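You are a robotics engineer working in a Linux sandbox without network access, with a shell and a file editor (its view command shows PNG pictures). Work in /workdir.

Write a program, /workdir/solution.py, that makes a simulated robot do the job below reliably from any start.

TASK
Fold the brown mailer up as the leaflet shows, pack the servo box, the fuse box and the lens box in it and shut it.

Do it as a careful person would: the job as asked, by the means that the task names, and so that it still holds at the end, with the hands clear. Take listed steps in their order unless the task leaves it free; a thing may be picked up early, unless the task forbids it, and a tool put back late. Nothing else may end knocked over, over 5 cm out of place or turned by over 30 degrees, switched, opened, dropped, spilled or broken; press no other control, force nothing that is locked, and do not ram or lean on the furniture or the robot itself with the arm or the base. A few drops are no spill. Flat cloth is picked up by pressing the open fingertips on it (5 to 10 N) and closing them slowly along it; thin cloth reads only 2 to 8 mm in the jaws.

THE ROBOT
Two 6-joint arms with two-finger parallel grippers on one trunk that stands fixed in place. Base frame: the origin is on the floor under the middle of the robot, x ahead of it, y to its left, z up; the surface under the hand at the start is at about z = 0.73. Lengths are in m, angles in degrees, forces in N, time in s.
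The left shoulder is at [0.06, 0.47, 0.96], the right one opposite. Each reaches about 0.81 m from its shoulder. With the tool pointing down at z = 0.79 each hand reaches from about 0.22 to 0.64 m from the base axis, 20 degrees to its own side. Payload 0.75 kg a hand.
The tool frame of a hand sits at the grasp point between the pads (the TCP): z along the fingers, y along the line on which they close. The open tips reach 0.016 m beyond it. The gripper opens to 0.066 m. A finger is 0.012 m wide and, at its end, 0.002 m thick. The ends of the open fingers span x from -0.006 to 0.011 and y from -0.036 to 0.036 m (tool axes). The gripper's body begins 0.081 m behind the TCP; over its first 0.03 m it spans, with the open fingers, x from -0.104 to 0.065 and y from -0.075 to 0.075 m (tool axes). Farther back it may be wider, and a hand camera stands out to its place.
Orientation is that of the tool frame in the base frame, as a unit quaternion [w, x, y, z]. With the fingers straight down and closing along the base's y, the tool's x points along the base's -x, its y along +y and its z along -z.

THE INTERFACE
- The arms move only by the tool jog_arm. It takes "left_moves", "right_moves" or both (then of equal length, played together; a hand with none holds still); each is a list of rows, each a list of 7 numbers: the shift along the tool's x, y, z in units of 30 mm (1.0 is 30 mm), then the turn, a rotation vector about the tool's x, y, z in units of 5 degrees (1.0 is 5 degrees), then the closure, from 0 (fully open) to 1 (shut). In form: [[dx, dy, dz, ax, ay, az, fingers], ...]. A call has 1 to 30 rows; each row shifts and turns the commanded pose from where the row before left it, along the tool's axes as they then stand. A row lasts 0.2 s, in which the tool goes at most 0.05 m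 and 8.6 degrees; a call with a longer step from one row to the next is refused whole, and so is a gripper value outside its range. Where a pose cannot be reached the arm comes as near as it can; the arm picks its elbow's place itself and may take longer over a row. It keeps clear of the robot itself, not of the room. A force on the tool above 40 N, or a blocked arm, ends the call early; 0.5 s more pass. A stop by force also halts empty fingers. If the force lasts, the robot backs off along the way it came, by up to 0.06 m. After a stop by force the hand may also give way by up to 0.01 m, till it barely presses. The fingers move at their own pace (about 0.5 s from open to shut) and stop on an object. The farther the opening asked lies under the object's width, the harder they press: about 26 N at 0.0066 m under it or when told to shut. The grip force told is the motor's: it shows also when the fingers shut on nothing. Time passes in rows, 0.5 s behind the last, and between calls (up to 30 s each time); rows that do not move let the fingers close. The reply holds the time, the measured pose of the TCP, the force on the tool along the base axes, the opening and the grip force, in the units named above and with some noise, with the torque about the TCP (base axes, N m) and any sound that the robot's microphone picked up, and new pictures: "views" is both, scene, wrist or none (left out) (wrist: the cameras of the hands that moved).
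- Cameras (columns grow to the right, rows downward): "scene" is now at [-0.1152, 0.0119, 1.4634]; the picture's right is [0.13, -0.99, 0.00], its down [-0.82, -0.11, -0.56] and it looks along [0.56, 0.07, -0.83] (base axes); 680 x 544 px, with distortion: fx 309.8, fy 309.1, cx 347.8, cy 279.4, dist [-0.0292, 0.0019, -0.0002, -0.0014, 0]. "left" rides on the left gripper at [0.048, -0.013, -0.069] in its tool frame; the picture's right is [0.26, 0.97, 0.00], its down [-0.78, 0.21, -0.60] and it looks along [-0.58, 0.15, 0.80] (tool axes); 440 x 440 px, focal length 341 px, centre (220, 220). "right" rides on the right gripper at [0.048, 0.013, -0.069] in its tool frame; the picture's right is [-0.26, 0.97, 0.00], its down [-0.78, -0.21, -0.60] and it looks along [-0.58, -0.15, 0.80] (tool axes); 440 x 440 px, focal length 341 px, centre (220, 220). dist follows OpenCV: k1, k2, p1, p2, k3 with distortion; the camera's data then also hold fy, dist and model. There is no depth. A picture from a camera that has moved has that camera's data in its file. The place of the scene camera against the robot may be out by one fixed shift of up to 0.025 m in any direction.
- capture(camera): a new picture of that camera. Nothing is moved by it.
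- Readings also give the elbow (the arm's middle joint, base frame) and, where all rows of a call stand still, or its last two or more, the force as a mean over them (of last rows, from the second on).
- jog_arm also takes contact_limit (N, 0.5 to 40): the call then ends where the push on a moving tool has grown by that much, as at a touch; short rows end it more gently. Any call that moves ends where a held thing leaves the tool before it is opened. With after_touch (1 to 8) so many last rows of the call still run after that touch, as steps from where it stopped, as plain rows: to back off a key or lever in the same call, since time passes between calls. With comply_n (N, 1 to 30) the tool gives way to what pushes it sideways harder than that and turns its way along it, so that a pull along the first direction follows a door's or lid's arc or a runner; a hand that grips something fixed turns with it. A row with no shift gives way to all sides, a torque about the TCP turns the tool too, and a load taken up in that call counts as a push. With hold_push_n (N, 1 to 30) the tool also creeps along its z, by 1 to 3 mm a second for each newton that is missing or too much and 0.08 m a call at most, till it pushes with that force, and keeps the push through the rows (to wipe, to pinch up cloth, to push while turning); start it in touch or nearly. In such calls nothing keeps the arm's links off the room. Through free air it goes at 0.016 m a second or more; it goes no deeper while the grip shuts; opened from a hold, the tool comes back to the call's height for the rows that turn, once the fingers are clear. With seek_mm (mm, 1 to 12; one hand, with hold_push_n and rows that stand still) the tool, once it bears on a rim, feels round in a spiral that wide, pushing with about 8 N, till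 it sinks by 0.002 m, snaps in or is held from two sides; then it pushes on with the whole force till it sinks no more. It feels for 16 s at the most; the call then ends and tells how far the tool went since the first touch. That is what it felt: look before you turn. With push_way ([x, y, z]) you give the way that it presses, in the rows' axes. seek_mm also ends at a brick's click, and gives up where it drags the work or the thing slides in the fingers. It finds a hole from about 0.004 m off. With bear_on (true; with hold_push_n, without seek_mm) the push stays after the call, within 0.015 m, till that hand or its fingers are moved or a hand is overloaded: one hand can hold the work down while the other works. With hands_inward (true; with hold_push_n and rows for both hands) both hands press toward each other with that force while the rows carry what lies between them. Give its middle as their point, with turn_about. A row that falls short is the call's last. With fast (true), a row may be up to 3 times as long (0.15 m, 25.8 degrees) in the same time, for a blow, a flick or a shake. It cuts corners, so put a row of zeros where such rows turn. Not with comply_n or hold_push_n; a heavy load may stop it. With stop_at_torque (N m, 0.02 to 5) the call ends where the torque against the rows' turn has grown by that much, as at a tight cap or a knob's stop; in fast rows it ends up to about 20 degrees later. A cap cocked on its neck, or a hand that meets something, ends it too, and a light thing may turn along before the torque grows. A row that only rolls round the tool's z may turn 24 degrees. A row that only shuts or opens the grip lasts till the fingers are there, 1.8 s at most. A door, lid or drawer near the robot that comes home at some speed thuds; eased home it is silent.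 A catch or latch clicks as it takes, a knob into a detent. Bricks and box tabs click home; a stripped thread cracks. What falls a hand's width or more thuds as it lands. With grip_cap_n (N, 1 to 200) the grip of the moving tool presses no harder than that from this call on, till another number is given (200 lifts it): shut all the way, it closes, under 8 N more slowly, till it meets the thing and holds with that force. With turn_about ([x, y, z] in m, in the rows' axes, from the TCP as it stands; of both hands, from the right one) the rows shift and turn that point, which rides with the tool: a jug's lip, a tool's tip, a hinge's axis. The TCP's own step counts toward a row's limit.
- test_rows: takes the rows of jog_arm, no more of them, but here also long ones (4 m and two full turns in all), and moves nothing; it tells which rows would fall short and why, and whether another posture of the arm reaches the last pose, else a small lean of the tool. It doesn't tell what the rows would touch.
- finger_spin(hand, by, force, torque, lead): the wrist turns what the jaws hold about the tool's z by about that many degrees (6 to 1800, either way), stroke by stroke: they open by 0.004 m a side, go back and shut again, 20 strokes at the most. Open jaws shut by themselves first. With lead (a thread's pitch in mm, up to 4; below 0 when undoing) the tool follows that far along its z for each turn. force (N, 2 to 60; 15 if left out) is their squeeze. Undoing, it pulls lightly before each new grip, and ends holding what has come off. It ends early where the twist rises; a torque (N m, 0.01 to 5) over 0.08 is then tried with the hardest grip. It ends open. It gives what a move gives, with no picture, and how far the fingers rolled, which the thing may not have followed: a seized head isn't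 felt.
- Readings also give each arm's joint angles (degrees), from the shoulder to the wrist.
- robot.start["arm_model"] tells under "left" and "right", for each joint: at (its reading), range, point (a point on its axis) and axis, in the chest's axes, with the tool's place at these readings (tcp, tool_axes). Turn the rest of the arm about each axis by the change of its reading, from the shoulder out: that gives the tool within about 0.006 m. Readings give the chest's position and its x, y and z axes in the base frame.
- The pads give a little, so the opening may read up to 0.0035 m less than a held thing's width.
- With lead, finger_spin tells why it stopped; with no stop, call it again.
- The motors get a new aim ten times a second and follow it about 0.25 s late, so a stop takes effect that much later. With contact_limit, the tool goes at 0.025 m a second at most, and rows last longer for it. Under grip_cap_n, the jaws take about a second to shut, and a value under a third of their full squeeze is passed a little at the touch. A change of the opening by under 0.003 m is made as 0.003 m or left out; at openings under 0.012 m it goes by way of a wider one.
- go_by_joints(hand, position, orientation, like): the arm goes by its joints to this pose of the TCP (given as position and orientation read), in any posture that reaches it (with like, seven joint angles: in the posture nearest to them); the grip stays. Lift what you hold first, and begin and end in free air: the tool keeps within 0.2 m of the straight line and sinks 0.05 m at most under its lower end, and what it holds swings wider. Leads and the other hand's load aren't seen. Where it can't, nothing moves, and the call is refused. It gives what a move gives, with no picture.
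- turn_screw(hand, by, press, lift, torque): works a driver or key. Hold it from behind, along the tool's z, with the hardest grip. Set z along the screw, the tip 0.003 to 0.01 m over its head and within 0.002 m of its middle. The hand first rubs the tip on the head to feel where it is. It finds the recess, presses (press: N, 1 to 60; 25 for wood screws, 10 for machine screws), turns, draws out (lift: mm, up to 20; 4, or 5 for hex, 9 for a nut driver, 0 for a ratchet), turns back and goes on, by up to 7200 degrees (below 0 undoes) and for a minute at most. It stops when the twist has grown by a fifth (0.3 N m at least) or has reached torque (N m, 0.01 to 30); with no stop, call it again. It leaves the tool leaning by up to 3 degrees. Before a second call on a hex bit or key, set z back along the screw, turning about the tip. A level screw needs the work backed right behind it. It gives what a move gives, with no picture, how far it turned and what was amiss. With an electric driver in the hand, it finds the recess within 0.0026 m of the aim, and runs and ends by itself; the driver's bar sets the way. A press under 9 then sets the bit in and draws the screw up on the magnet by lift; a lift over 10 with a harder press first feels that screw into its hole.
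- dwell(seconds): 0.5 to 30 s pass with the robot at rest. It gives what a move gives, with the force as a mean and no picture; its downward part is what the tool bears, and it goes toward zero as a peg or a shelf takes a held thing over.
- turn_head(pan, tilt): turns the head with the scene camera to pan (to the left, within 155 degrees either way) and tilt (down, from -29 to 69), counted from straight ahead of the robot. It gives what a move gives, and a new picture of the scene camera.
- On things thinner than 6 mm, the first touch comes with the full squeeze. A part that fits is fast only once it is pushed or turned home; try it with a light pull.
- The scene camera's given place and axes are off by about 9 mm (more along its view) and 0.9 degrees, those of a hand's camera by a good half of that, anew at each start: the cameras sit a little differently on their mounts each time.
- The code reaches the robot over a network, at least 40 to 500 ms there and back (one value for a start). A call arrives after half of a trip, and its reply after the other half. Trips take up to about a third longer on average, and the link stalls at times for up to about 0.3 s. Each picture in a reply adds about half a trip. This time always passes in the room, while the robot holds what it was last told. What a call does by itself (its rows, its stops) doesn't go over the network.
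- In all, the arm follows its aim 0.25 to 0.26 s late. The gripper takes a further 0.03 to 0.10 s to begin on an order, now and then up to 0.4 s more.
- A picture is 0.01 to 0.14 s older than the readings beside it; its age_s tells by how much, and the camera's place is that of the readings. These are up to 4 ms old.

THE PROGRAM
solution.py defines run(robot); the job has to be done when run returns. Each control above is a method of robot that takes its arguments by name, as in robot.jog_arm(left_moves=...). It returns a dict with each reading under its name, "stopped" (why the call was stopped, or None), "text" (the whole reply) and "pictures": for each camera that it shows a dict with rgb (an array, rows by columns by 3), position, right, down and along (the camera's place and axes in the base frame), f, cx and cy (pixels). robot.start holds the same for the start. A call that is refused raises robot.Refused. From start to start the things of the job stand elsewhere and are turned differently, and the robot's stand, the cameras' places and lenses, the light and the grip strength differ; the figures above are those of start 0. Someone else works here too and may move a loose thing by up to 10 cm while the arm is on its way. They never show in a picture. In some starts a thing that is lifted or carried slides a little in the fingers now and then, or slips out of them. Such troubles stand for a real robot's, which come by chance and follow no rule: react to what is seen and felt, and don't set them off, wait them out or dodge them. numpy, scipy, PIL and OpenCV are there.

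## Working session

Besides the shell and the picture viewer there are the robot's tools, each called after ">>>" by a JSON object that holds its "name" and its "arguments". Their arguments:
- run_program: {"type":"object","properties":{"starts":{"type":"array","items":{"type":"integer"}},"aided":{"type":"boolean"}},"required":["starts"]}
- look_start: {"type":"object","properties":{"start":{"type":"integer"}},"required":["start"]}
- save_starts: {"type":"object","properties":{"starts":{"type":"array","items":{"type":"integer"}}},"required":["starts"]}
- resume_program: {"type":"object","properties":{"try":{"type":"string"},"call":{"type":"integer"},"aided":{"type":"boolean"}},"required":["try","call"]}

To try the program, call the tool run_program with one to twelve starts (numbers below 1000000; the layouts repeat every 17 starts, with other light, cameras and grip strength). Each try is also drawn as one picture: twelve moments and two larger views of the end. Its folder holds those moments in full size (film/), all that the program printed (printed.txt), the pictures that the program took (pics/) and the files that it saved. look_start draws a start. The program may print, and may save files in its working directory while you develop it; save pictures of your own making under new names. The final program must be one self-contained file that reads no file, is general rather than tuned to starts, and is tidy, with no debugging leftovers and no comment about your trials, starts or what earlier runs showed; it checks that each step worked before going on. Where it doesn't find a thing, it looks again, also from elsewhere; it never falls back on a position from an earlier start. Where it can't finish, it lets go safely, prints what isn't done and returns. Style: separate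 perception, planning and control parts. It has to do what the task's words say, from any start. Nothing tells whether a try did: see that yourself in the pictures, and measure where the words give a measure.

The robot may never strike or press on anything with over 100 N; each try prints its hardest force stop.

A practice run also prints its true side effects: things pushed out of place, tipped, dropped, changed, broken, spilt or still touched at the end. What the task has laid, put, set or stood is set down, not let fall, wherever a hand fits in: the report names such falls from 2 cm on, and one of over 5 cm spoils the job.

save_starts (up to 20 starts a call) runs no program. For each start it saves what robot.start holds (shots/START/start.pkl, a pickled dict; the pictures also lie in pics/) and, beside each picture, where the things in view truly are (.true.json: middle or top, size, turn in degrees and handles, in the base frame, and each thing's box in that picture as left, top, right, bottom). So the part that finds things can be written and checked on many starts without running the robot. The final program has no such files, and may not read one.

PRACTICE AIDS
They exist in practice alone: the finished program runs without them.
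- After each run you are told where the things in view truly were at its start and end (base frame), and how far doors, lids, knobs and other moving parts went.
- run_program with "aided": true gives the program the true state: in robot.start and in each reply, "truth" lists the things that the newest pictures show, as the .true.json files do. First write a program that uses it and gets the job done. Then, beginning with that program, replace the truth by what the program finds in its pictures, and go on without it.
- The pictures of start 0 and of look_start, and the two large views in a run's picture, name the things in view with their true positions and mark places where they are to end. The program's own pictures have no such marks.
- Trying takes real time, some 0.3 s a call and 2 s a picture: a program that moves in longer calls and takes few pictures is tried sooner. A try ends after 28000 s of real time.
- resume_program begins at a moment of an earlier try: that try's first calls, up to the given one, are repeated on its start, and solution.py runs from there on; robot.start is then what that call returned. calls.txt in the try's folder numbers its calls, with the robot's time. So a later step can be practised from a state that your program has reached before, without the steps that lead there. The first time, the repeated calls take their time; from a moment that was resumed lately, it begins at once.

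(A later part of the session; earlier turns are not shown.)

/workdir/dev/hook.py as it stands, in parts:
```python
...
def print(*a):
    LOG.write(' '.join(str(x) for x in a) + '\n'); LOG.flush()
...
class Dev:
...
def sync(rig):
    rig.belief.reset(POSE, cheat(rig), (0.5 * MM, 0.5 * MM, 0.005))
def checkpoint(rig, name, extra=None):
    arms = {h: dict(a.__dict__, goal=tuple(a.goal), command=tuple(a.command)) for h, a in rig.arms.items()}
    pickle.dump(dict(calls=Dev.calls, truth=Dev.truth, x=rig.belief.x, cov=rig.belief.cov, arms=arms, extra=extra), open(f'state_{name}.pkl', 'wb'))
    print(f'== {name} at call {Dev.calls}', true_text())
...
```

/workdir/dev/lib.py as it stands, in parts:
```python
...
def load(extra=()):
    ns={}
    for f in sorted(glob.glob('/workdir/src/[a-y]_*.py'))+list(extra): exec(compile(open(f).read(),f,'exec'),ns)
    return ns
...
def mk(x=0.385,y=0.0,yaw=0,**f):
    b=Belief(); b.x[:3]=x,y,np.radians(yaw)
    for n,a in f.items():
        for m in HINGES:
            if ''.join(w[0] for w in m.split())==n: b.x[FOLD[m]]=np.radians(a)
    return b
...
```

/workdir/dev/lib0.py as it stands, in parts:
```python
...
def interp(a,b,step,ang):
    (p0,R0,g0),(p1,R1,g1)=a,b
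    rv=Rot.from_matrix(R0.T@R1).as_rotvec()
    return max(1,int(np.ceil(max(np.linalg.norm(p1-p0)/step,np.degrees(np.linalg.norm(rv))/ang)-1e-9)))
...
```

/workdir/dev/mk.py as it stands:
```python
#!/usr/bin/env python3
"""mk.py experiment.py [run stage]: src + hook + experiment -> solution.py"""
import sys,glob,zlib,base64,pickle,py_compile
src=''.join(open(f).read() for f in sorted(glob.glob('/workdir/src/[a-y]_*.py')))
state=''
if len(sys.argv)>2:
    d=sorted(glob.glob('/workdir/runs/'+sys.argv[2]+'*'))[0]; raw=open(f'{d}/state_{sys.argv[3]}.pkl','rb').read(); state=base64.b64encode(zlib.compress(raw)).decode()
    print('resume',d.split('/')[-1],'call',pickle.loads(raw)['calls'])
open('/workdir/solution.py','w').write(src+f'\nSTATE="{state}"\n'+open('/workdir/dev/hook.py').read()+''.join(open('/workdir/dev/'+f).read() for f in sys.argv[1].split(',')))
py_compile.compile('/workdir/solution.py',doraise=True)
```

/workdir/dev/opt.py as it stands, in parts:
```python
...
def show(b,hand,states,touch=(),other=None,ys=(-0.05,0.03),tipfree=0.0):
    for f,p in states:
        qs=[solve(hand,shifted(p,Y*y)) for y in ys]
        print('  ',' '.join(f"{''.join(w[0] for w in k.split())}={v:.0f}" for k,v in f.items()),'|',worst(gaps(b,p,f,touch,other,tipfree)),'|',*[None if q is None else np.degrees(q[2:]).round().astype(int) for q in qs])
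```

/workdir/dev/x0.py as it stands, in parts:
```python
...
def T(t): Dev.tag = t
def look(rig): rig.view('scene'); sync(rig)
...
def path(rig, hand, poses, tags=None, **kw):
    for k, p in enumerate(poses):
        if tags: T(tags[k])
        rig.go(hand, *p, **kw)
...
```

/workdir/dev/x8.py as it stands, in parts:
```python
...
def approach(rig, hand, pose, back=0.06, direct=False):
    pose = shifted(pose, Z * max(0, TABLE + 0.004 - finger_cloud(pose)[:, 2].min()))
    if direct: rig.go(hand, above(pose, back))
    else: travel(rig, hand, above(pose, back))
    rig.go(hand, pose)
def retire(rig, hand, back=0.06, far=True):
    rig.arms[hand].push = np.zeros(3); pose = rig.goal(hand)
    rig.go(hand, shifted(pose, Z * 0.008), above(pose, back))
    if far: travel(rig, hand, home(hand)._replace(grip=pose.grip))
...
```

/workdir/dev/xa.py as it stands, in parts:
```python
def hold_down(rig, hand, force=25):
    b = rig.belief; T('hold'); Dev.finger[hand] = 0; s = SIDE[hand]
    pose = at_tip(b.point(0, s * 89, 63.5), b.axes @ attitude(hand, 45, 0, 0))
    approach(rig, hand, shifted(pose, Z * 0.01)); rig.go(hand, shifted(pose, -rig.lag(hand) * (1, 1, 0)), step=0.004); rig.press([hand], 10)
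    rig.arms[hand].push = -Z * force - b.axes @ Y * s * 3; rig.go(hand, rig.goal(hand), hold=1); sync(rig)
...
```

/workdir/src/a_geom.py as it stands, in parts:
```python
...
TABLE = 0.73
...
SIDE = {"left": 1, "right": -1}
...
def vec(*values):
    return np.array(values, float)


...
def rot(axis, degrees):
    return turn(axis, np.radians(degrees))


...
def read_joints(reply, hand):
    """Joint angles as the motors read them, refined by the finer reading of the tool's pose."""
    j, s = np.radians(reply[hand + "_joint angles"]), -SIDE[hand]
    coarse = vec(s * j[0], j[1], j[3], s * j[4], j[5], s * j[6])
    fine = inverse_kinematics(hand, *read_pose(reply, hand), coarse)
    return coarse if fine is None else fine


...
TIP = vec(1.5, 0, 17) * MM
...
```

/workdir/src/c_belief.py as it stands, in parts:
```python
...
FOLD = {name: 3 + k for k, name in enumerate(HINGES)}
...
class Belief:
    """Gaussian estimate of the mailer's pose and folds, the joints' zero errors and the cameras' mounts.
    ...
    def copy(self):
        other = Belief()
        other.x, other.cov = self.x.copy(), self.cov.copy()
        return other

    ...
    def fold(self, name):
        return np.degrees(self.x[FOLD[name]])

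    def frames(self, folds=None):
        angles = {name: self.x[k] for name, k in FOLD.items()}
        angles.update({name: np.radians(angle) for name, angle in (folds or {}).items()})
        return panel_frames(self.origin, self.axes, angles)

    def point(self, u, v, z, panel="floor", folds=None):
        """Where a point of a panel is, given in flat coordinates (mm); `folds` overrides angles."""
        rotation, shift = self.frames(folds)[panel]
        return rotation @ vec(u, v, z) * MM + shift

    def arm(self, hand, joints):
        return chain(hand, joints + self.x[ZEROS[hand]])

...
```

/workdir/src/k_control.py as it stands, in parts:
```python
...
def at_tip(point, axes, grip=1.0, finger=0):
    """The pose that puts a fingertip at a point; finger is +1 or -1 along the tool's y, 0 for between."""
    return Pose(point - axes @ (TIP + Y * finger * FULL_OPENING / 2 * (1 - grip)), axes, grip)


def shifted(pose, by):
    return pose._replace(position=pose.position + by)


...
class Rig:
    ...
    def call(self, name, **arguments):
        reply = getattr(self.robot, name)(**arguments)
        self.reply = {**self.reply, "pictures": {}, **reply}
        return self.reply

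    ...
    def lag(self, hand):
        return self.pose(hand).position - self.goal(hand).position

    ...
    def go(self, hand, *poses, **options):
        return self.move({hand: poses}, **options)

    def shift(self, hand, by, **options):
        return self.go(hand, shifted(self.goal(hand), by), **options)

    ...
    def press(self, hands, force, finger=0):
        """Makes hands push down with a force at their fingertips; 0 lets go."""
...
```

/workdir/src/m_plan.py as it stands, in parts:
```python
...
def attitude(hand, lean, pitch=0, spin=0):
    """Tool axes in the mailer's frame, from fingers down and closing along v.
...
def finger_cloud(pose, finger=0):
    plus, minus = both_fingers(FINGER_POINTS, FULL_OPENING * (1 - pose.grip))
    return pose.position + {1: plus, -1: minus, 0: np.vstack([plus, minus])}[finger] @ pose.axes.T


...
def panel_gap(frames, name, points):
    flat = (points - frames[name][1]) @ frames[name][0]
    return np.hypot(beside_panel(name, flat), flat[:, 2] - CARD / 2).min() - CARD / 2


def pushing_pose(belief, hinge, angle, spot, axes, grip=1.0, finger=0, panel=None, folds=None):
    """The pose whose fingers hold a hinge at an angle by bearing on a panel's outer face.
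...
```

>>> {"name": "resume_program", "arguments": {"try": "071_start4", "call": 395, "aided": true}}

```text
start 4: the program ran to its end; ended at 956 s after 36 calls; force stops 0; side effects: mailer right roll is still touched; picture: runs/072_start4/film.png
truly, at the start (base frame, m): brown mailer middle [0.306, 0.06, 0.731], turned -89.0 degrees; servo box middle [0.438, -0.231, 0.739], turned -18.0 degrees; brown mailer inside top [0.31, 0.06, 0.733], turned -89.0 degrees; fuse box middle [0.296, 0.344, 0.739], turned -11.0 degrees; lens box middle [0.403, 0.298, 0.739], turned 87.0 degrees; brown mailer right outer wall middle [0.307, -0.063, 0.731], turned to -0.0 degrees (shut 90.0, open 0.0); brown mailer right wall top middle [0.307, -0.096, 0.731], turned to 0.0 degrees (shut 90.0, open 0.0); brown mailer right back ear middle [0.392, -0.054, 0.731], turned to 0.0 degrees (shut 90.0, open 0.0); brown mailer right inner wall middle [0.308, -0.129, 0.731], turned to 0.0 degrees (shut 90.0, open 0.0); brown mailer left back ear middle [0.39, 0.175, 0.731], turned to 0.0 degrees (shut 90.0, open 0.0); brown mailer right front ear middle [0.222, -0.056, 0.731], turned to -0.0 degrees (shut 90.0, open 0.0); brown mailer left inner wall middle [0.304, 0.248, 0.731], turned to 0.0 degrees (shut 90.0, open 0.0); brown mailer left wall top middle [0.305, 0.215, 0.731], turned to 0.0 degrees (shut 90.0, open 0.0); brown mailer right lid wing middle [0.478, -0.043, 0.731], turned to 0.0 degrees (shut 90.0, open 0.0); brown mailer back wall middle [0.392, 0.06, 0.731], turned to -0.0 degrees (shut 90.0, open 0.0); brown mailer left outer wall middle [0.305, 0.183, 0.731], turned to -0.0 degrees (shut 90.0, open 0.0)
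truly, at the end (base frame, m): brown mailer middle [0.324, -0.32, 0.835], turned -90.0 degrees; servo box middle [0.335, -0.304, 0.824], turned 0.0 degrees; brown mailer inside top [0.328, -0.319, 0.835], turned -90.0 degrees; fuse box middle [0.354, -0.287, 0.785], turned -90.0 degrees; lens box middle [0.309, -0.285, 0.782], turned 90.0 degrees; brown mailer right wall top middle [0.324, -0.303, 0.941], turned to 93.0 degrees (shut 90.0, open 0.0); brown mailer right outer wall middle [0.324, -0.331, 0.932], turned to 89.5 degrees (shut 90.0, open 0.0); brown mailer right inner wall middle [0.324, -0.328, 0.926], turned to 86.3 degrees (shut 90.0, open 0.0); brown mailer right lid wing middle [0.359, -0.247, 0.953], turned to 99.6 degrees (shut 90.0, open 0.0); brown mailer back wall middle [0.381, -0.293, 0.847], turned to 89.4 degrees (shut 90.0, open 0.0); brown mailer front wall middle [0.268, -0.294, 0.846], turned to 90.2 degrees (shut 90.0, open 0.0); brown mailer lid middle [0.381, -0.216, 0.881], turned to 0.5 degrees (shut 90.0, open 0.0); brown mailer tuck flap middle [0.357, -0.157, 0.908], turned to 66.7 degrees (shut 90.0, open 0.0); brown mailer left lid wing middle [0.36, -0.184, 0.811], turned to 102.3 degrees (shut 90.0, open 0.0); brown mailer left inner wall middle [0.324, -0.258, 0.768], turned to 86.1 degrees (shut 90.0, open 0.0); brown mailer left wall top middle [0.324, -0.23, 0.776], turned to 93.2 degrees (shut 90.0, open 0.0)
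truly, parts that move: brown mailer right outer wall turns from 90 (shut) to 0 (open) degrees: -0 at the start, -0 to 90.4 on the way, 89.5 at the end; brown mailer right wall top turns from 90 (shut) to 0 (open) degrees: 0 at the start, 0 to 94.2 on the way, 93 at the end; brown mailer right back ear turns from 90 (shut) to 0 (open) degrees: 0 at the start, 0 to 0 on the way, 0 at the end; brown mailer right inner wall turns from 90 (shut) to 0 (open) degrees: 0 at the start, 0 to 87.9 on the way, 86.3 at the end; brown mailer left back ear turns from 90 (shut) to 0 (open) degrees: 0 at the start, 0 to 0 on the way, 0 at the end; brown mailer right front ear turns from 90 (shut) to 0 (open) degrees: -0 at the start, -0 to -0 on the way, -0 at the end; brown mailer left inner wall turns from 90 (shut) to 0 (open) degrees: 0 at the start, 0 to 86.1 on the way, 86.1 at the end; brown mailer left wall top turns from 90 (shut) to 0 (open) degrees: 0 at the start, 0 to 94.9 on the way, 93.2 at the end
```

```bash
cd /workdir; bash dev/L 0 9999 170 | sed -E 's/ (lo|lt|li|ro|rt|ri|lfe|rfe|f|b)=[89][0-9]//g' | grep -v route
```

```text
/workdir/runs/072_start4
#396 hold r:-2,-132,134 e-2,-1,-2 F-6,-3,1 w0.0/26 M391,26,12 t=60 lw=103 rw=100
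#397 hold r:-2,-89,72 e-2,0,-1 F-5,-4,3 w0.0/26 M391,26,12 t=60 lw=103 rw=100
#398 hold r:0,-89,63 e-1,1,-1 F-4,-3,3 w0.0/26 M391,26,12 t=60 lw=103 rw=100
#399 hold r:1,-89,62 e-1,-0,-1 F2,1,8 w0.0/26 M391,26,12 t=60 lw=103 rw=100
#400 hold r:1,-90,62 e-0,-1,-1 F-0,1,14 w0.0/26 M391,26,12 t=60 lw=103 rw=100
#401 hold r:2,-88,61 e-1,1,-2 F4,-1,29 w0.0/26 M391,26,12 t=60 lw=103 rw=100
#402 close l:39,-8,237 e-2,0,2 F-6,7,-0 w0.0/24 M391,26,12 t=60 lw=103 rw=100
#403 close l:40,-20,201 e-2,-1,2 F1,-0,3 w0.0/24 M391,26,12 t=60 lw=103 rw=100
#404 close0.5 l:24,-15,180 e-1,4,-3 F6,-5,1 w0.0/23 M391,26,12 l=7 t=71 lw=103 rw=100
#405 close1.0 l:12,-15,167 e-1,4,-5 F-0,1,4 w0.0/23 M391,26,12 l=11 t=89 lw=103 rw=100
#406 close1.5 l:-0,-15,156 e3,5,-0 F-1,1,8 w0.0/23 M391,26,12 l=18 t=97 lw=103 rw=100
#407 close2.0 l:-11,-16,142 e5,5,2 F-5,8,5 w0.0/23 M391,26,12 l=25 t=110 lw=103 rw=100
#408 close2.5 l:-23,-17,128 e5,4,4 F-5,7,6 w0.0/23 M391,26,12 l=35 t=116 lw=103 rw=100
#409 close3.0 l:-31,-17,110 e4,4,3 F-6,7,7 w0.0/24 M391,26,11 l=38 t=116 lw=103 rw=100
#410 close3.5 l:-36,-17,100 e6,4,4 F-6,7,6 w0.0/24 M391,26,11 l=40 t=116 lw=103 rw=100
#411 close4.0 l:-28,-11,84 e17,12,0 F-1,9,2 w0.0/23 M391,26,11 l=16 t=67 lw=103 rw=100
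#412 close4.5 l:-27,-11,76 e21,13,1 F-2,10,2 w0.0/24 M391,26,11 l=16 t=67 lw=103 rw=100
#413 close5.0 l:-30,-11,68 e22,13,2 F-2,8,3 w0.0/23 M391,26,11 l=16 t=67 lw=103 rw=100
#414 close5.0 M391,26,11 l=16 t=67 lw=103 rw=100
#415 close5.0 l:-67,-20,77 e-1,-0,2 F2,-9,-5 w0.0/23 M391,26,11 l=16 t=67 lw=103 rw=100
#416 close5.0 l:-67,-20,137 e-1,-0,2 F1,0,-5 w0.0/23 M391,26,11 l=16 t=67 lw=103 rw=100
#417 close5.0 M391,26,11 l=16 t=67 lw=103 rw=100 scene
== C1 at call 417 M391,26,11 l=16 t=67 lw=103 rw=100
#418 shut l:44,-0,154 e-0,-0,4 F0,-0,2 w0.0/23 M391,26,11 l=-18 t=69 lw=103 rw=100
   near l:t=-1
#419 shut l:-32,3,78 e-2,3,-2 F0,0,2 w0.0/23 M391,26,11 l=-3 t=65 lw=103 rw=100
   near l:t=-0
#420 shut l:-33,3,68 e-1,3,-3 F1,-0,3 w0.0/23 M391,26,11 l=-3 t=65 lw=103 rw=100
   near l:t=-1
#421 shut l:-34,2,61 e-1,2,-1 F2,-1,3 w0.0/23 M391,26,11 l=-2 t=70 lw=103 rw=100
   near l:t=-1
#422 shut l:-37,4,57 e-5,3,-6 F0,1,3 w0.0/23 M391,26,11 t=74 lw=103 rw=100
   near l:t=-1
#423 shut l:-38,7,54 e-7,5,-8 F-1,-0,4 w0.0/23 M391,26,11 t=77 lw=103 rw=100
#424 shut M391,26,11 t=80 lw=103 rw=100
   near l:t=-0
#425 shut l:-44,11,143 e-1,0,2 F-1,0,-3 w0.0/23 M391,26,11 t=67 lw=103 rw=100
#426 shut l:-9,281,215 e-2,0,2 F4,-4,1 w0.0/23 M391,26,11 t=67 lw=103 rw=100
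#427 shut M391,26,11 t=67 lw=103 rw=100 scene
#428 shut r:3,-133,122 e-1,-1,-4 F7,5,-4 w0.0/27 M406,-43,764,11,t20 t=67 lw=103 rw=100
#429 shut r:-126,-308,211 e-1,-0,-2 F6,2,-1 w0.0/27 M326,-321,835,0,t67 t=67 lw=102 rw=100
#430 shut M324,-320,835,0,t66 t=67 lw=102 rw=100
#431 shut M324,-320,835,0,t66 t=67 lw=102 rw=100 scene
== Z at call 431 M324,-320,835,0,t66 t=67 lw=102 rw=100
```

```bash
cd /workdir; cat > dev/xb.py <<'EOF'
CLOSE_KEYS = np.array([(0, 60), (10, 84), (25, 96), (40, 105), (52, 113), (63, 113), (69, 108), (75, 102)], float)
def straddle(b, hand, l, t, lean, spin=-90, v=-30):
    s = SIDE[hand]; f = {'lid': l, 'tuck': t}; front = -s * np.sign(spin)
    pitch = min(-2, 90 - l - t / 2); w = 2 * 32 * np.cos(np.radians(max(t, 100) / 2)) + 2.5 + 4 * np.sin(np.radians(lean))
    return pushing_pose(b, 'tuck', t, (257.5, s * v), b.axes @ attitude(hand, lean, pitch, spin), 1 - w / 66, front, folds=f)
EOF
cat > /tmp/t.py <<'EOF'
import sys; sys.path.insert(0,'/workdir/dev')
from opt import *
exec(open('/workdir/dev/xb.py').read())
b=mk(0.39,0.0,0,f=90,b=90,t=60,lo=90,lt=92,li=88,ro=90,rt=92,ri=88,lfe=90,rfe=90,lbe=90,rbe=90,lw=103,rw=103)
b.x[FOLD['left top']]=b.x[FOLD['right top']]=np.radians(92)
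hand='left'; anc=at_tip(b.point(0,-89,63),attitude('right',45,0,0))
for spin in (-90,90):
  for l0,l1 in ((35,10),(30,0)):
    print(spin,l0,l1)
    st=[({'lid':l,'tuck':t},straddle(b,hand,l,t,np.interp(l,(0,50),(l0,l1)),spin)) for l,t in CLOSE_KEYS]
    show(b,hand,st,('tuck','lid'),anc,(-0.03,0.085),0.0)
    print([round(1000*panel_gap(b.frames(f),'lid',finger_cloud(p,np.sign(spin))),1) for f,p in st])
EOF
timeout 550 python3 /tmp/t.py
```

```text
-90 35 10
   l=0 t=60 | left inner=39 lid=39 left wing=39 | [  50  -26   59 -128] [  81  -34   52 -110]
   l=10 t=84 | lid=39 left inner=39 left wing=39 | [  55  -21   58 -132] [  85  -28   49 -115]
   l=25 t=96 | left inner=39 lid=39 left wing=39 | [  54  -13   62 -139] [  87  -19   50 -125]
   l=40 t=105 | front=39 lid=39 tuck=39 | [  49   -7   67 -145] [  86  -10   52 -134]
   l=52 t=113 | hand=32 right wing=38 front=38 | [  60   14   57 -158] [  95   15   40 -156]
   l=63 t=113 | front=19 right wing=38 tuck=39 | [  69   31   48 -173] [102  40  33 179]
   l=69 t=108 | front=7 right wing=38 tuck=39 | [  71   38   46 -179] [104  50  32 168]
   l=75 t=102 | front=-1 tuck=39 lid=39 | [ 73  44  45 175] [105  59  32 159]
[np.float64(26.0), np.float64(11.9), np.float64(7.1), np.float64(-0.2), np.float64(-0.2), np.float64(-0.2), np.float64(-0.1), np.float64(-0.1)]
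-90 30 0
   l=0 t=60 | lid=39 left inner=39 left wing=39 | [  42  -20   66 -133] [  77  -27   55 -117]
   l=10 t=84 | left inner=39 lid=39 left wing=39 | [  45  -14   67 -138] [  81  -20   55 -123]
   l=25 t=96 | lid=39 left inner=39 front=39 | [  39   -7   75 -144] [  80  -10   58 -133]
   l=40 t=105 | hand=34 front=39 left inner=39 | [  25   -1   87 -149] [  77   -2   62 -141]
   l=52 t=113 | hand=14 right wing=37 front=39 | [  41   17   76 -159] [  85   20   54 -160]
   l=63 t=113 | front=18 hand=29 right wing=37 | [  53   30   66 -171] [  93   37   48 -179]
   l=69 t=108 | front=7 right wing=37 right outer=39 | [  57   35   63 -175] [ 95  44  46 174]
   l=75 t=102 | front=-1 right wing=38 right top=39 | [  59   39   62 -180] [ 96  50  46 167]
[np.float64(26.3), np.float64(11.6), np.float64(7.0), np.float64(-0.0), np.float64(-0.0), np.float64(-0.0), np.float64(0.1), np.float64(0.1)]
90 35 10
   l=0 t=60 | tuck=31 lid=39 left inner=39 | [ 49 -25  59  52] [ 81 -34  52  70]
   l=10 t=84 | lid=39 left inner=39 left wing=39 | [ 53 -20  59  47] [ 85 -28  50  64]
   l=25 t=96 | lid=39 right inner=39 left inner=39 | [ 52 -13  62  41] [ 86 -19  50  55]
   l=40 t=105 | front=39 right outer=39 tuck=39 | [48 -7 68 35] [ 85 -10  52  46]
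   l=52 t=113 | right wing=38 front=39 tuck=39 | [59 14 57 22] [94 15 40 24]
   l=63 t=113 | front=18 right wing=38 tuck=39 | [68 31 49  7] [101  40  33  -1]
   l=69 t=108 | front=7 tuck=39 lid=39 | [70 37 47  1] [103  50  32 -11]
   l=75 t=102 | front=-1 tuck=39 lid=39 | [72 43 46 -5] [105  59  32 -21]
[np.float64(26.1), np.float64(11.9), np.float64(7.0), np.float64(-0.3), np.float64(-0.2), np.float64(-0.2), np.float64(-0.2), np.float64(-0.1)]
90 30 0
   l=0 t=60 | tuck=38 lid=39 left inner=39 | [ 40 -20  67  46] [ 77 -27  56  63]
   l=10 t=84 | lid=39 right wing=39 left inner=39 | [ 43 -14  68  42] [ 80 -20  55  56]
   l=25 t=96 | lid=39 right outer=39 right inner=39 | [37 -7 76 36] [ 79 -10  58  47]
   l=40 t=105 | front=39 right inner=39 right outer=39 | [20 -1 89 31] [76 -2 63 39]
   l=52 t=113 | hand=24 right wing=37 front=39 | [39 17 77 21] [84 20 55 20]
   l=63 t=113 | front=18 hand=37 right wing=37 | [52 30 66 10] [92 37 48  2]
   l=69 t=108 | front=7 hand=31 right wing=38 | [55 35 64  5] [94 43 47 -6]
   l=75 t=102 | front=-1 hand=26 right top=39 | [57 39 62  1] [ 96  49  46 -12]
[np.float64(25.7), np.float64(11.6), np.float64(6.9), np.float64(-0.1), np.float64(-0.0), np.float64(-0.0), np.float64(0.1), np.float64(0.1)]
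```

```bash
cd /workdir; cat > dev/xb.py <<'EOF'
CLOSE_KEYS = np.array([(0, 60), (10, 84), (25, 96), (40, 105), (52, 113), (62, 113), (69, 108)], float)
def straddle(b, hand, l, t):
    s = SIDE[hand]; f = {'lid': l, 'tuck': t}; lean = np.interp(l, (0, 50), (35, 12))
    pitch = min(-2, 90 - l - t / 2); w = 2 * 32 * np.cos(np.radians(max(t, 100) / 2)) + 2.5 + 4 * np.sin(np.radians(lean))
    return pushing_pose(b, 'tuck', t, (257.5, -s * 35), b.axes @ attitude(hand, lean, pitch, 90), 1 - w / 66, -s, folds=f)
def close(rig, hand):
    b = rig.belief; s = SIDE[hand]; arm = rig.arms[hand]; Dev.finger[hand] = -s; keys = CLOSE_KEYS.copy(); keys[0] = b.fold('lid'), b.fold('tuck')
    def at(x):
        l, t = [np.interp(x, range(len(keys)), c) for c in keys.T]; fr = b.frames({'lid': l, 'tuck': t})
        return straddle(b, hand, l, t), fr['tuck'][0][:, 2], fr['lid'][0][:, 0]
    T('close'); approach(rig, hand, shifted(at(0)[0], -0.008 * at(0)[1]), back=0.02); arm.pusher = TIP
    for x in np.arange(0.5, len(keys) - 0.99, 0.5):
        T(f'close{x}'); arm.push = -at(x)[2] * np.interp(x, (0, 3), (3, 6)); rig.go(hand, at(x - 0.25)[0], at(x)[0], step=0.006)
    checkpoint(rig, 'C1')
    def down(l, w=52, pitch=-12): return pushing_pose(b, 'lid', l, (193.5, -s * 35), b.axes @ attitude(hand, 12, pitch, 90), 1 - w / 66, s)
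    T('shut'); Dev.finger[hand] = s; arm.pusher = TIP + Y * s * 0.025; arm.push = -Z * 3; rig.go(hand, down(70, 46, -24), down(71), step_angle=3)
    for l in (78, 84, 91): rig.go(hand, down(l), step=0.005)
    rig.press([hand], 8, s); rig.call('dwell', seconds=10); retire(rig, hand); look(rig)
def main(rig, extra):
    hold_down(rig, 'right', 16); close(rig, 'left'); retire(rig, 'right'); rig.call('dwell', seconds=30); look(rig); checkpoint(rig, 'Z')
EOF
python3 dev/mk.py x0.py,x7.py,x8.py,xa.py,xb.py 071 W
```

```text
resume 071_start4 call 395
```

>>> {"name": "resume_program", "arguments": {"try": "071_start4", "call": 395, "aided": true}}

```text
start 4: the program ran to its end; ended at 956 s after 36 calls; force stops 0; side effects: mailer right roll is still touched; picture: runs/073_start4/film.png
truly, at the start (base frame, m): brown mailer middle [0.306, 0.06, 0.731], turned -89.0 degrees; servo box middle [0.438, -0.231, 0.739], turned -18.0 degrees; brown mailer inside top [0.31, 0.06, 0.733], turned -89.0 degrees; fuse box middle [0.296, 0.344, 0.739], turned -11.0 degrees; lens box middle [0.403, 0.298, 0.739], turned 87.0 degrees; brown mailer right outer wall middle [0.307, -0.063, 0.731], turned to -0.0 degrees (shut 90.0, open 0.0); brown mailer right wall top middle [0.307, -0.096, 0.731], turned to 0.0 degrees (shut 90.0, open 0.0); brown mailer right back ear middle [0.392, -0.054, 0.731], turned to 0.0 degrees (shut 90.0, open 0.0); brown mailer right inner wall middle [0.308, -0.129, 0.731], turned to 0.0 degrees (shut 90.0, open 0.0); brown mailer left back ear middle [0.39, 0.175, 0.731], turned to 0.0 degrees (shut 90.0, open 0.0); brown mailer right front ear middle [0.222, -0.056, 0.731], turned to -0.0 degrees (shut 90.0, open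 0.0); brown mailer left inner wall middle [0.304, 0.248, 0.731], turned to 0.0 degrees (shut 90.0, open 0.0); brown mailer left wall top middle [0.305, 0.215, 0.731], turned to 0.0 degrees (shut 90.0, open 0.0); brown mailer right lid wing middle [0.478, -0.043, 0.731], turned to 0.0 degrees (shut 90.0, open 0.0); brown mailer back wall middle [0.392, 0.06, 0.731], turned to -0.0 degrees (shut 90.0, open 0.0); brown mailer left outer wall middle [0.305, 0.183, 0.731], turned to -0.0 degrees (shut 90.0, open 0.0)
truly, at the end (base frame, m): brown mailer middle [0.334, -0.324, 0.852], turned -99.0 degrees; servo box middle [0.334, -0.307, 0.84], turned -7.0 degrees; brown mailer inside top [0.338, -0.323, 0.853], turned -99.0 degrees; lens box middle [0.318, -0.288, 0.799], turned 81.0 degrees; brown mailer right wall top middle [0.33, -0.305, 0.959], turned to 85.8 degrees (shut 90.0, open 0.0); brown mailer right lid wing middle [0.331, -0.284, 0.955], turned to 99.6 degrees (shut 90.0, open 0.0); brown mailer right outer wall middle [0.329, -0.334, 0.95], turned to 89.5 degrees (shut 90.0, open 0.0); brown mailer lid middle [0.35, -0.239, 0.891], turned to 50.4 degrees (shut 90.0, open 0.0); brown mailer back wall middle [0.391, -0.3, 0.867], turned to 90.7 degrees (shut 90.0, open 0.0); brown mailer front wall middle [0.279, -0.294, 0.862], turned to 90.5 degrees (shut 90.0, open 0.0); brown mailer tuck flap middle [0.284, -0.211, 0.898], turned to 56.3 degrees (shut 90.0, open 0.0); brown mailer left lid wing middle [0.341, -0.222, 0.813], turned to 102.2 degrees (shut 90.0, open 0.0); brown mailer left inner wall middle [0.34, -0.262, 0.785], turned to 86.8 degrees (shut 90.0, open 0.0); brown mailer left outer wall middle [0.341, -0.259, 0.779], turned to 89.5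 degrees (shut 90.0, open 0.0); measuring glass middle [0.405, 0.43, 0.763], turned -70.0 degrees; hopper cover middle [0.3, 0.495, 0.742], turned -90.0 degrees
truly, parts that move: brown mailer right outer wall turns from 90 (shut) to 0 (open) degrees: -0 at the start, -0 to 90.4 on the way, 89.5 at the end; brown mailer right wall top turns from 90 (shut) to 0 (open) degrees: 0 at the start, 0 to 94.1 on the way, 85.8 at the end; brown mailer right back ear turns from 90 (shut) to 0 (open) degrees: 0 at the start, 0 to 0 on the way, 0 at the end; brown mailer right inner wall turns from 90 (shut) to 0 (open) degrees: 0 at the start, 0 to 87.9 on the way, 86 at the end; brown mailer left back ear turns from 90 (shut) to 0 (open) degrees: 0 at the start, 0 to 0 on the way, 0 at the end; brown mailer right front ear turns from 90 (shut) to 0 (open) degrees: -0 at the start, -0 to -0 on the way, -0 at the end; brown mailer left inner wall turns from 90 (shut) to 0 (open) degrees: 0 at the start, 0 to 86.8 on the way, 86.8 at the end; brown mailer left wall top turns from 90 (shut) to 0 (open) degrees: 0 at the start, 0 to 93.5 on the way, 92.6 at the end
```

```bash
cd /workdir; bash dev/L 0 9999 170 | sed -E 's/ (lo|lt|li|ro|rt|ri|lfe|rfe|f|b)=[89][0-9]//g' | grep -v route
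```

```text
/workdir/runs/073_start4
#396 hold r:-2,-132,134 e-1,-0,-2 F-6,-3,1 w0.0/26 M391,26,12 t=60 lw=103 rw=100
#397 hold r:-2,-89,73 e-2,-0,-1 F-5,-4,3 w0.0/26 M391,26,12 t=60 lw=103 rw=100
#398 hold r:1,-88,63 e-1,1,-1 F-5,-3,3 w0.0/26 M391,26,12 t=60 lw=103 rw=100
#399 hold r:1,-88,62 e-1,1,-1 F3,3,8 w0.0/26 M391,26,12 t=60 lw=103 rw=100
#400 hold r:1,-88,62 e-1,1,-1 F1,3,14 w0.0/25 M391,26,12 t=60 lw=103 rw=100
#401 hold r:1,-87,61 e-1,2,-2 F4,-1,19 w0.0/26 M391,25,12 t=60 lw=103 rw=100
#402 close l:38,-25,236 e-2,-2,2 F-6,7,-1 w45.8/0 M391,26,12 t=60 lw=103 rw=100
#403 close l:38,-36,200 e-2,-1,2 F1,-0,3 w45.8/0 M391,26,12 t=60 lw=103 rw=100
#404 close0.5 l:20,-32,183 e-1,2,-0 F8,-7,0 w45.8/0 M391,26,11 l=6 t=71 lw=103 rw=100
#405 close1.0 l:6,-32,169 e-1,2,-2 F-2,1,4 w45.8/0 M391,26,11 l=11 t=87 lw=103 rw=100
#406 close1.5 l:-1,-32,161 e5,4,1 F-4,6,3 w45.8/0 M391,26,11 l=15 t=94 lw=103 rw=100
   near l:t=1
#407 close2.0 l:-11,-32,149 e6,4,1 F-6,7,4 w45.8/0 M391,26,11 l=22 t=103 lw=103 rw=100
   near l:t=-1
#408 close2.5 l:-15,-30,135 e10,8,0 F-6,7,2 w46.0/1 M391,26,11 l=19 t=115 lw=103 rw=100
   near l:t=-1
#409 close3.0 l:-23,-32,124 e9,6,3 F-0,-1,3 w42.8/1 M391,26,11 l=32 t=116 lw=103 rw=100 stopped in row 4 (left hand): the held thi
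#410 close3.0 l:-23,-32,124 e9,5,3 F-6,4,2 w42.8/1 M391,26,11 l=31 t=116 lw=103 rw=100
   near l:t=3
#411 close3.5 l:-21,-33,122 e14,6,13 F0,-4,4 w40.0/1 M393,25,11 l=33 t=116 lw=103 rw=100
   near l:t=3
#412 close4.0 l:-26,-34,113 e13,4,15 F-3,-2,7 w39.2/5 M395,24,11 l=39 t=116 lw=103 rw=100
   near l:t=4
#413 close4.5 l:-28,-35,105 e10,2,13 F-2,2,1 w31.2/7 M400,23,10 l=50 t=116 lw=103 rw=100 stopped in row 2 (left hand): the held th
#414 close4.5 l:-29,-35,103 e12,4,13 F-3,0,4 w39.2/1 M400,23,10 l=47 t=114 lw=103 rw=100
#415 close5.0 l:-28,-36,96 e16,4,15 F-3,-1,5 w39.2/1 M403,22,9 l=51 t=116 lw=103 rw=100
#416 close5.5 l:-28,-36,92 e18,4,16 F-3,-3,5 w39.2/2 M403,22,9 l=54 t=116 lw=103 rw=100
#417 close6.0 l:-29,-35,86 e19,5,17 F-3,-3,5 w41.6/7 M404,22,9 l=55 t=116 lw=103 rw=100
== C1 at call 417 M404,22,9 l=55 t=116 lw=103 rw=100
   near l:t=1
#418 shut l:-7,-35,101 e7,1,11 F-3,7,2 w52.2/1 M403,22,9,t1 l=62 t=69 lw=103 rw=100
#419 shut l:-12,-36,91 e6,1,11 F1,-1,4 w52.0/0 M403,22,9,t1 l=70 t=68 lw=103 rw=100
#420 shut l:-14,-36,84 e6,-0,11 F0,0,4 w52.0/0 M403,22,9,t1 l=75 t=68 lw=103 rw=100
#421 shut l:-15,-37,75 e6,-1,11 F1,-0,5 w52.0/0 M403,22,9,t1 l=82 t=68 lw=103 rw=100
#422 shut l:-17,-35,71 e3,0,8 F-1,6,5 w52.2/1 M402,22,9,t1 l=84 t=62 lw=103 rw=100
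#423 shut l:-17,-35,70 e3,1,7 F3,-2,6 w52.4/2 M402,22,9,t1 l=85 t=58 lw=103 rw=100
#424 shut M402,23,9 l=86 t=56 lw=103 rw=100
#425 shut l:-29,-26,154 e4,-2,14 F4,-9,-1 w52.0/0 M401,23,9,t1 l=53 t=56 lw=103 rw=100
#426 shut l:3,306,219 e2,-0,6 F0,-1,-3 w52.0/0 M401,23,9,t1 l=53 t=56 lw=103 rw=100
#427 shut M401,23,9,t1 l=53 t=56 scene
#428 shut r:17,-135,153 e20,-6,26 F8,4,-4 w0.0/27 M436,-52,791,6,t24 l=53 t=56
#429 shut r:-120,-310,228 e5,-3,15 F6,2,-2 w0.0/27 M336,-322,852,-9,t66 l=51 t=56
#430 shut M334,-324,852,-9,t66 l=50 t=56
#431 shut M334,-324,852,-9,t66 l=50 t=56 rw=100 scene
== Z at call 431 M334,-324,852,-9,t66 l=50 t=56 rw=100
```

```bash
cd /workdir; cat > /tmp/t.py <<'EOF'
import sys; sys.path.insert(0,'/workdir/dev')
from lib import *
for run in ('072','073'):
    L=pickle.load(open(glob.glob(f'/workdir/runs/{run}*')[0]+'/log.pkl','rb'))
    out=[]
    for e in L[2::2]:
        b=Belief(); b.x=e['x']; r=e['reply']; p,a=b.arm('right',read_joints(r,'right'))[:2]
        m=e['truth']['brown mailer']; R=rot(Z,m['yaw']+90)
        t=R.T@(p+a@TIP-vec(*m['centre'][:2],TABLE))*1000
        out.append(f"{e['n']}:{t[0]:.1f},{t[1]:.1f},{t[2]:.1f} F{r['right_contact_force'][2]:.0f} w{r['right_gripper_width']*1000:.1f}")
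    print(run,' | '.join(out))
EOF
python3 /tmp/t.py
```

```text
072 398:0.1,-88.9,62.7 F3 w0.0 | 400:1.0,-90.3,62.3 F14 w0.0 | 402:1.1,-88.6,61.4 F30 w0.0 | 404:1.1,-88.6,61.4 F29 w0.0 | 406:1.2,-88.5,61.4 F30 w0.0 | 408:1.3,-88.5,61.4 F29 w0.0 | 410:2.8,-88.5,61.4 F29 w0.0 | 412:2.7,-88.4,61.5 F30 w0.0 | 414:2.7,-88.4,61.5 F29 w0.0 | 416:2.7,-88.4,61.5 F30 w0.0 | 418:2.7,-88.4,61.4 F30 w0.0 | 420:2.6,-88.3,61.4 F29 w0.0 | 422:2.6,-88.3,61.4 F29 w0.0 | 424:2.6,-88.2,61.4 F29 w0.0 | 426:2.5,-88.2,61.4 F30 w0.0 | 428:1.1,-62.5,121.7 F-4 w0.0 | 430:0.8,18.6,211.4 F-2 w0.0
073 398:0.2,-88.5,62.7 F3 w0.0 | 400:0.7,-88.8,62.1 F14 w0.0 | 402:1.0,-87.2,61.3 F19 w0.0 | 404:2.5,-87.2,61.3 F20 w0.0 | 406:2.5,-87.1,61.3 F19 w0.0 | 408:2.4,-87.1,61.3 F20 w0.0 | 410:2.4,-87.2,61.4 F0 w0.0 | 412:1.5,-86.9,61.4 F-1 w0.0 | 414:1.0,-87.8,61.7 F-1 w0.0 | 416:2.1,-87.9,61.6 F-1 w0.0 | 418:1.5,-87.7,62.1 F0 w0.0 | 420:1.4,-87.7,62.1 F0 w0.0 | 422:1.6,-87.0,62.0 F1 w0.0 | 424:1.1,-87.8,61.7 F-0 w0.0 | 426:1.8,-87.8,62.1 F0 w0.0 | 428:-1.7,-55.8,152.8 F-4 w0.0 | 430:-5.8,19.9,228.2 F-1 w0.0
```

View /workdir/runs/073_start4/film.png

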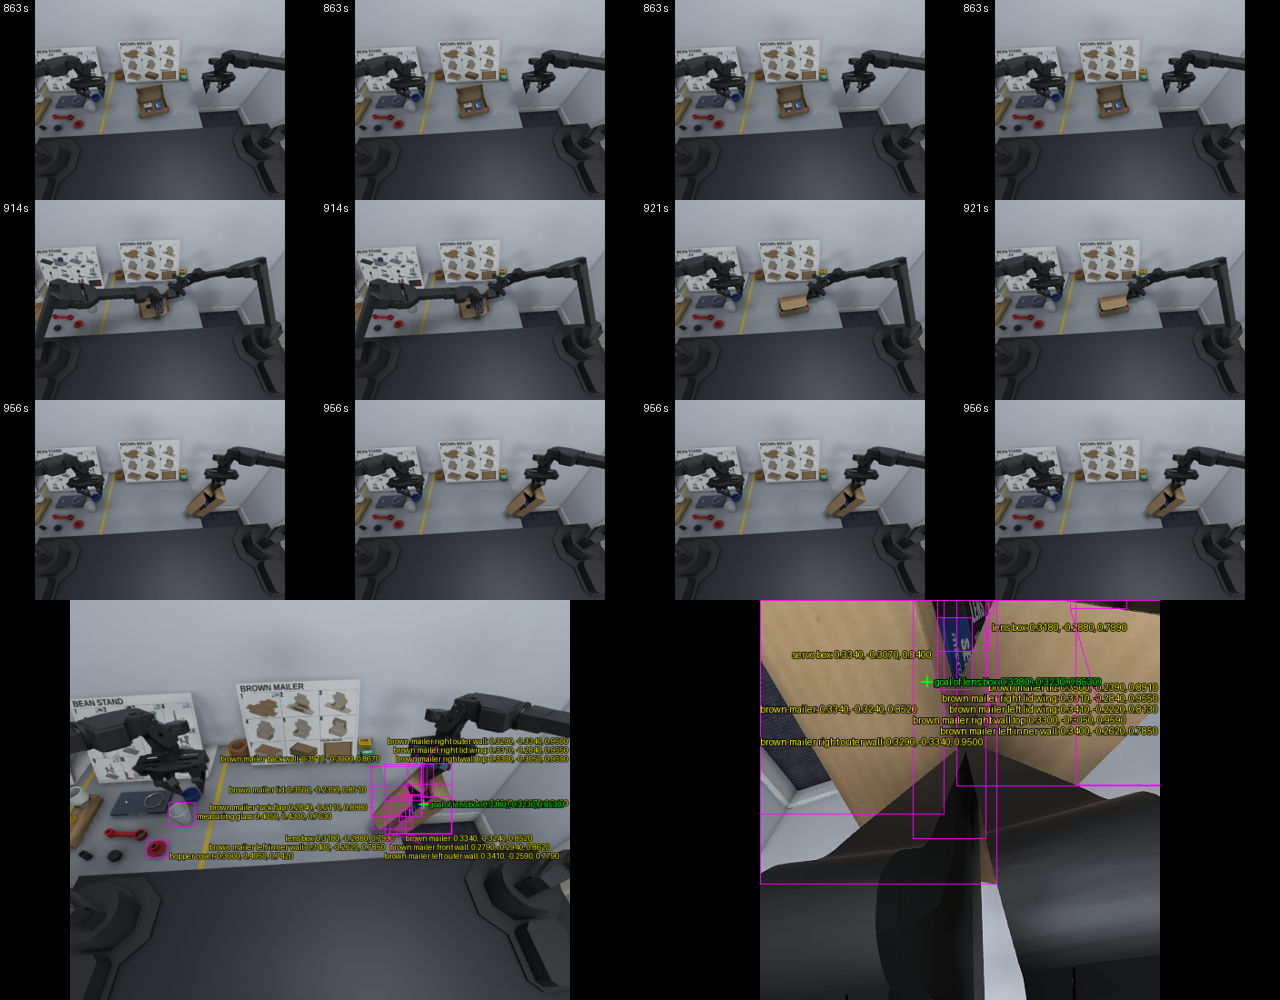

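```bash
cd /workdir; grep -l "held thi" runs/*/log.txt | tr '\n' ' '; echo; grep -h -B1 "held thi" runs/0[3-7]*/log.txt | sed -E 's/ M[0-9].*(stopped)/ \1/; s/ M[0-9].*//' | cut -c1-150 | tail -40; python3 - <<'EOF'
import pickle,glob
L=pickle.load(open(glob.glob('/workdir/runs/073*')[0]+'/log.pkl','rb'))
for e in L:
    if e['n'] in (408,409,410): print(e['n'],e['reply']['time'],e['reply']['right_position'],e['reply']['left_position'],e['reply']['stopped'])
    if e['n']==409: print(e['reply']['text'])
EOF
```

```text
runs/033_start4/log.txt runs/035_start4/log.txt runs/066_start4/log.txt runs/067_start4/log.txt runs/073_start4/log.txt 
#139 curl3 r:-69,-43,23 e1,2,2 F-0,2,-2 w24.6/3
#140 curl4 r:-71,-42,31 e1,2,2 F-1,0,-2 w9.4/8 stopped in row 3 (right hand): the held thing left the tool; the commanded pose is now the measured one
--
    raise Failure(f"a move was cut short: {reply['stopped'] or 'out of reach'}")
<run_path>.Failure: a move was cut short: stopped in row 3 (right hand): the held thing left the tool; the commanded pose is now the measured one
--
#141 curl r:-56,33,6 e5,-2,1 F1,-2,13 w50.8/6
#142 curl r:-67,36,13 e0,1,-9 F-2,-3,4 w38.0/7 stopped in row 4 (right hand): the held thing left the tool; the commanded pose is now the measured one
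--
    raise Failure(f"a move was cut short: {reply['stopped'] or 'out of reach'}")
<run_path>.Failure: a move was cut short: stopped in row 4 (right hand): the held thing left the tool; the commanded pose is now the measured one
--
== L1 at call 268
#269 pinch l:11,86,26 e1,-4,6 F-0,1,0 w20.4/3 stopped in row 3 (left hand): the held thing left the tool; the commanded pose is now the measured one
--
    raise Failure(f"a move was cut short: {reply['stopped'] or 'out of reach'}")
<run_path>.Failure: a move was cut short: stopped in row 3 (left hand): the held thing left the tool; the commanded pose is now the measured one
--
#269 pinch l:12,87,25 e2,-3,4 F0,0,2 w28.8/2 stopped in row 3 (left hand): the held thing left the tool; the commanded pose is now the measured one
--
   near l:t=-1
#409 close3.0 l:-23,-32,124 e9,6,3 F-0,-1,3 w42.8/1 stopped in row 4 (left hand): the held thing left the tool; the commanded pose is now the measured
--
   near l:t=4
#413 close4.5 l:-28,-35,105 e10,2,13 F-2,2,1 w31.2/7 stopped in row 2 (left hand): the held thing left the tool; the commanded pose is now the measure
408 884.5 [0.4066, -0.0682, 0.7987] [0.4018, 0.0034, 0.8794] None
409 887.0 [0.4065, -0.0684, 0.7988] [0.3934, -0.0012, 0.8692] stopped in row 4 (left hand): the held thing left the tool; the commanded pose is now the measured one
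time: 887.0
left_position: [0.3934, -0.0012, 0.8692]
left_orientation: [0.124, 0.622, 0.771, -0.055]
left_contact_force: [-0.1, -0.9, 2.7]
left_wrist_torque: [0.01, 0.04, 0.0]
left_gripper_width: 0.0428
left_finger_force: 0.9
left_joint angles: [53.9, 39.9, 0.0, 67.7, 2.9, 57.0, -25.2]
left_elbow: [0.2, 0.2779, 1.1521]
right_position: [0.4065, -0.0684, 0.7988]
right_orientation: [-0.041, -0.107, 0.925, 0.362]
right_contact_force: [-0.8, -1.0, 0.0]
right_wrist_torque: [0.02, 0.18, -0.04]
right_gripper_width: 0.0
right_finger_force: 26.6
right_joint angles: [35.6, 40.9, 0.0, 91.4, 59.5, 46.6, -20.2]
right_elbow: [0.257, -0.3289, 1.1481]
left joints allow a turn about the tool's z of: [150.0, -200.0]
chest position: [-0.0001, 0.0001, 0.96]
chest axes: [[1.0, 0.0, 0.0001], [0.0, 1.0, 0.0], [-0.0001, 0.0, 1.0]]
head pan, tilt: [-3.5, 52.7]
stopped in row 4 (left hand): the held thing left the tool; the commanded pose is now the measured one
410 887.8 [0.4066, -0.0684, 0.7988] [0.3935, -0.0014, 0.8693] None
```

```bash
cd /workdir; cat > dev/xb.py <<'EOF'
def hold_down(rig, hand, force=18):
    b = rig.belief; T('hold'); s = SIDE[hand]; Dev.finger[hand] = -s
    pose = at_tip(b.point(0, s * 89.5, 62.3), b.axes @ attitude(hand, 55, 0, 0), 0.55, -s)
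    approach(rig, hand, shifted(pose, Z * 0.01)); rig.go(hand, shifted(pose, -rig.lag(hand) * (1, 1, 0)), step=0.004); rig.press([hand], force, -s); sync(rig)
def close(rig, hand):
    b = rig.belief; s = SIDE[hand]; arm = rig.arms[hand]; Dev.finger[hand] = 0; arm.pusher = TIP
    def at(l, t, r):
        k = np.clip((l + t - 60) / 116, 0, 1)
        return pushing_pose(b, 'tuck', t, (225.5 + r, -s * 30), b.axes @ attitude(hand, 35 - 28 * k, -5 - 44 * k, 0), 0.94, folds={'lid': l})
    def axes(l, t): fr = b.frames({'lid': l, 'tuck': t}); return fr['tuck'][0][:, 2], fr['lid'][0][:, 0], fr['lid'][0][:, 2]
    l0, t0 = b.fold('lid'), b.fold('tuck')
    T('crease'); approach(rig, hand, shifted(at(l0, t0, 13), -0.008 * axes(l0, t0)[0]), back=0.02); rig.go(hand, at(l0, t0, 13), step=0.004)
    for l in (12, 25, 40, 55, 68, 78):
        n, along, ln = axes(l, 72); arm.push = ln * 2.7 - along * 4; T(f'crease{l}'); rig.go(hand, at((l + l0) / 2, 72, 13), at(l, 72, 13), step=0.008); l0 = l
    rig.call('dwell', seconds=10); arm.push = np.zeros(3)
    rig.go(hand, at(65, 65, 13), at(52, 60, 13), at(40, 55, 13), step=0.008); look(rig); checkpoint(rig, 'C1')
    keys = np.array([(b.fold('lid'), b.fold('tuck')), (50, 80), (50, 98), (54, 110), (62, 111), (68, 108), (73, 103)], float)
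    key = lambda x: [np.interp(x, range(len(keys)), c) for c in keys.T]
    rig.go(hand, shifted(at(*key(0), 32), -0.01 * axes(*key(0))[0]))
    for x in np.arange(0.5, len(keys) - 0.99, 0.5):
        T(f'close{x}'); n, along, ln = axes(*key(x)); arm.push = n * min(4.5, 1.5 + x) + ln * np.interp(x, (3, 5), (0, 1.5)); rig.go(hand, at(*key(x - 0.25), 32), at(*key(x), 32), step=0.006)
    arm.push = np.zeros(3); rig.shift(hand, -n * 0.012 + Z * 0.008, step=0.005); rig.shift(hand, Z * 0.06); look(rig); checkpoint(rig, 'C2')
    def down(l): return pushing_pose(b, 'lid', l, (205, 0), b.axes @ attitude(hand, 10, -10, 0), 0.94)
    T('shut'); l0 = b.fold('lid'); rig.go(hand, shifted(down(l0), Z * 0.025), down(l0))
    for l in (80, 86, 91): arm.push = -Z * 3; rig.go(hand, down(l), step=0.005)
    rig.press([hand], 8); rig.call('dwell', seconds=10); retire(rig, hand); look(rig)
def main(rig, extra):
    hold_down(rig, 'right'); close(rig, 'left'); retire(rig, 'right'); rig.call('dwell', seconds=30); look(rig); checkpoint(rig, 'Z')
EOF
python3 dev/mk.py x0.py,x7.py,x8.py,xa.py,xb.py 071 W
```

```text
resume 071_start4 call 395
```

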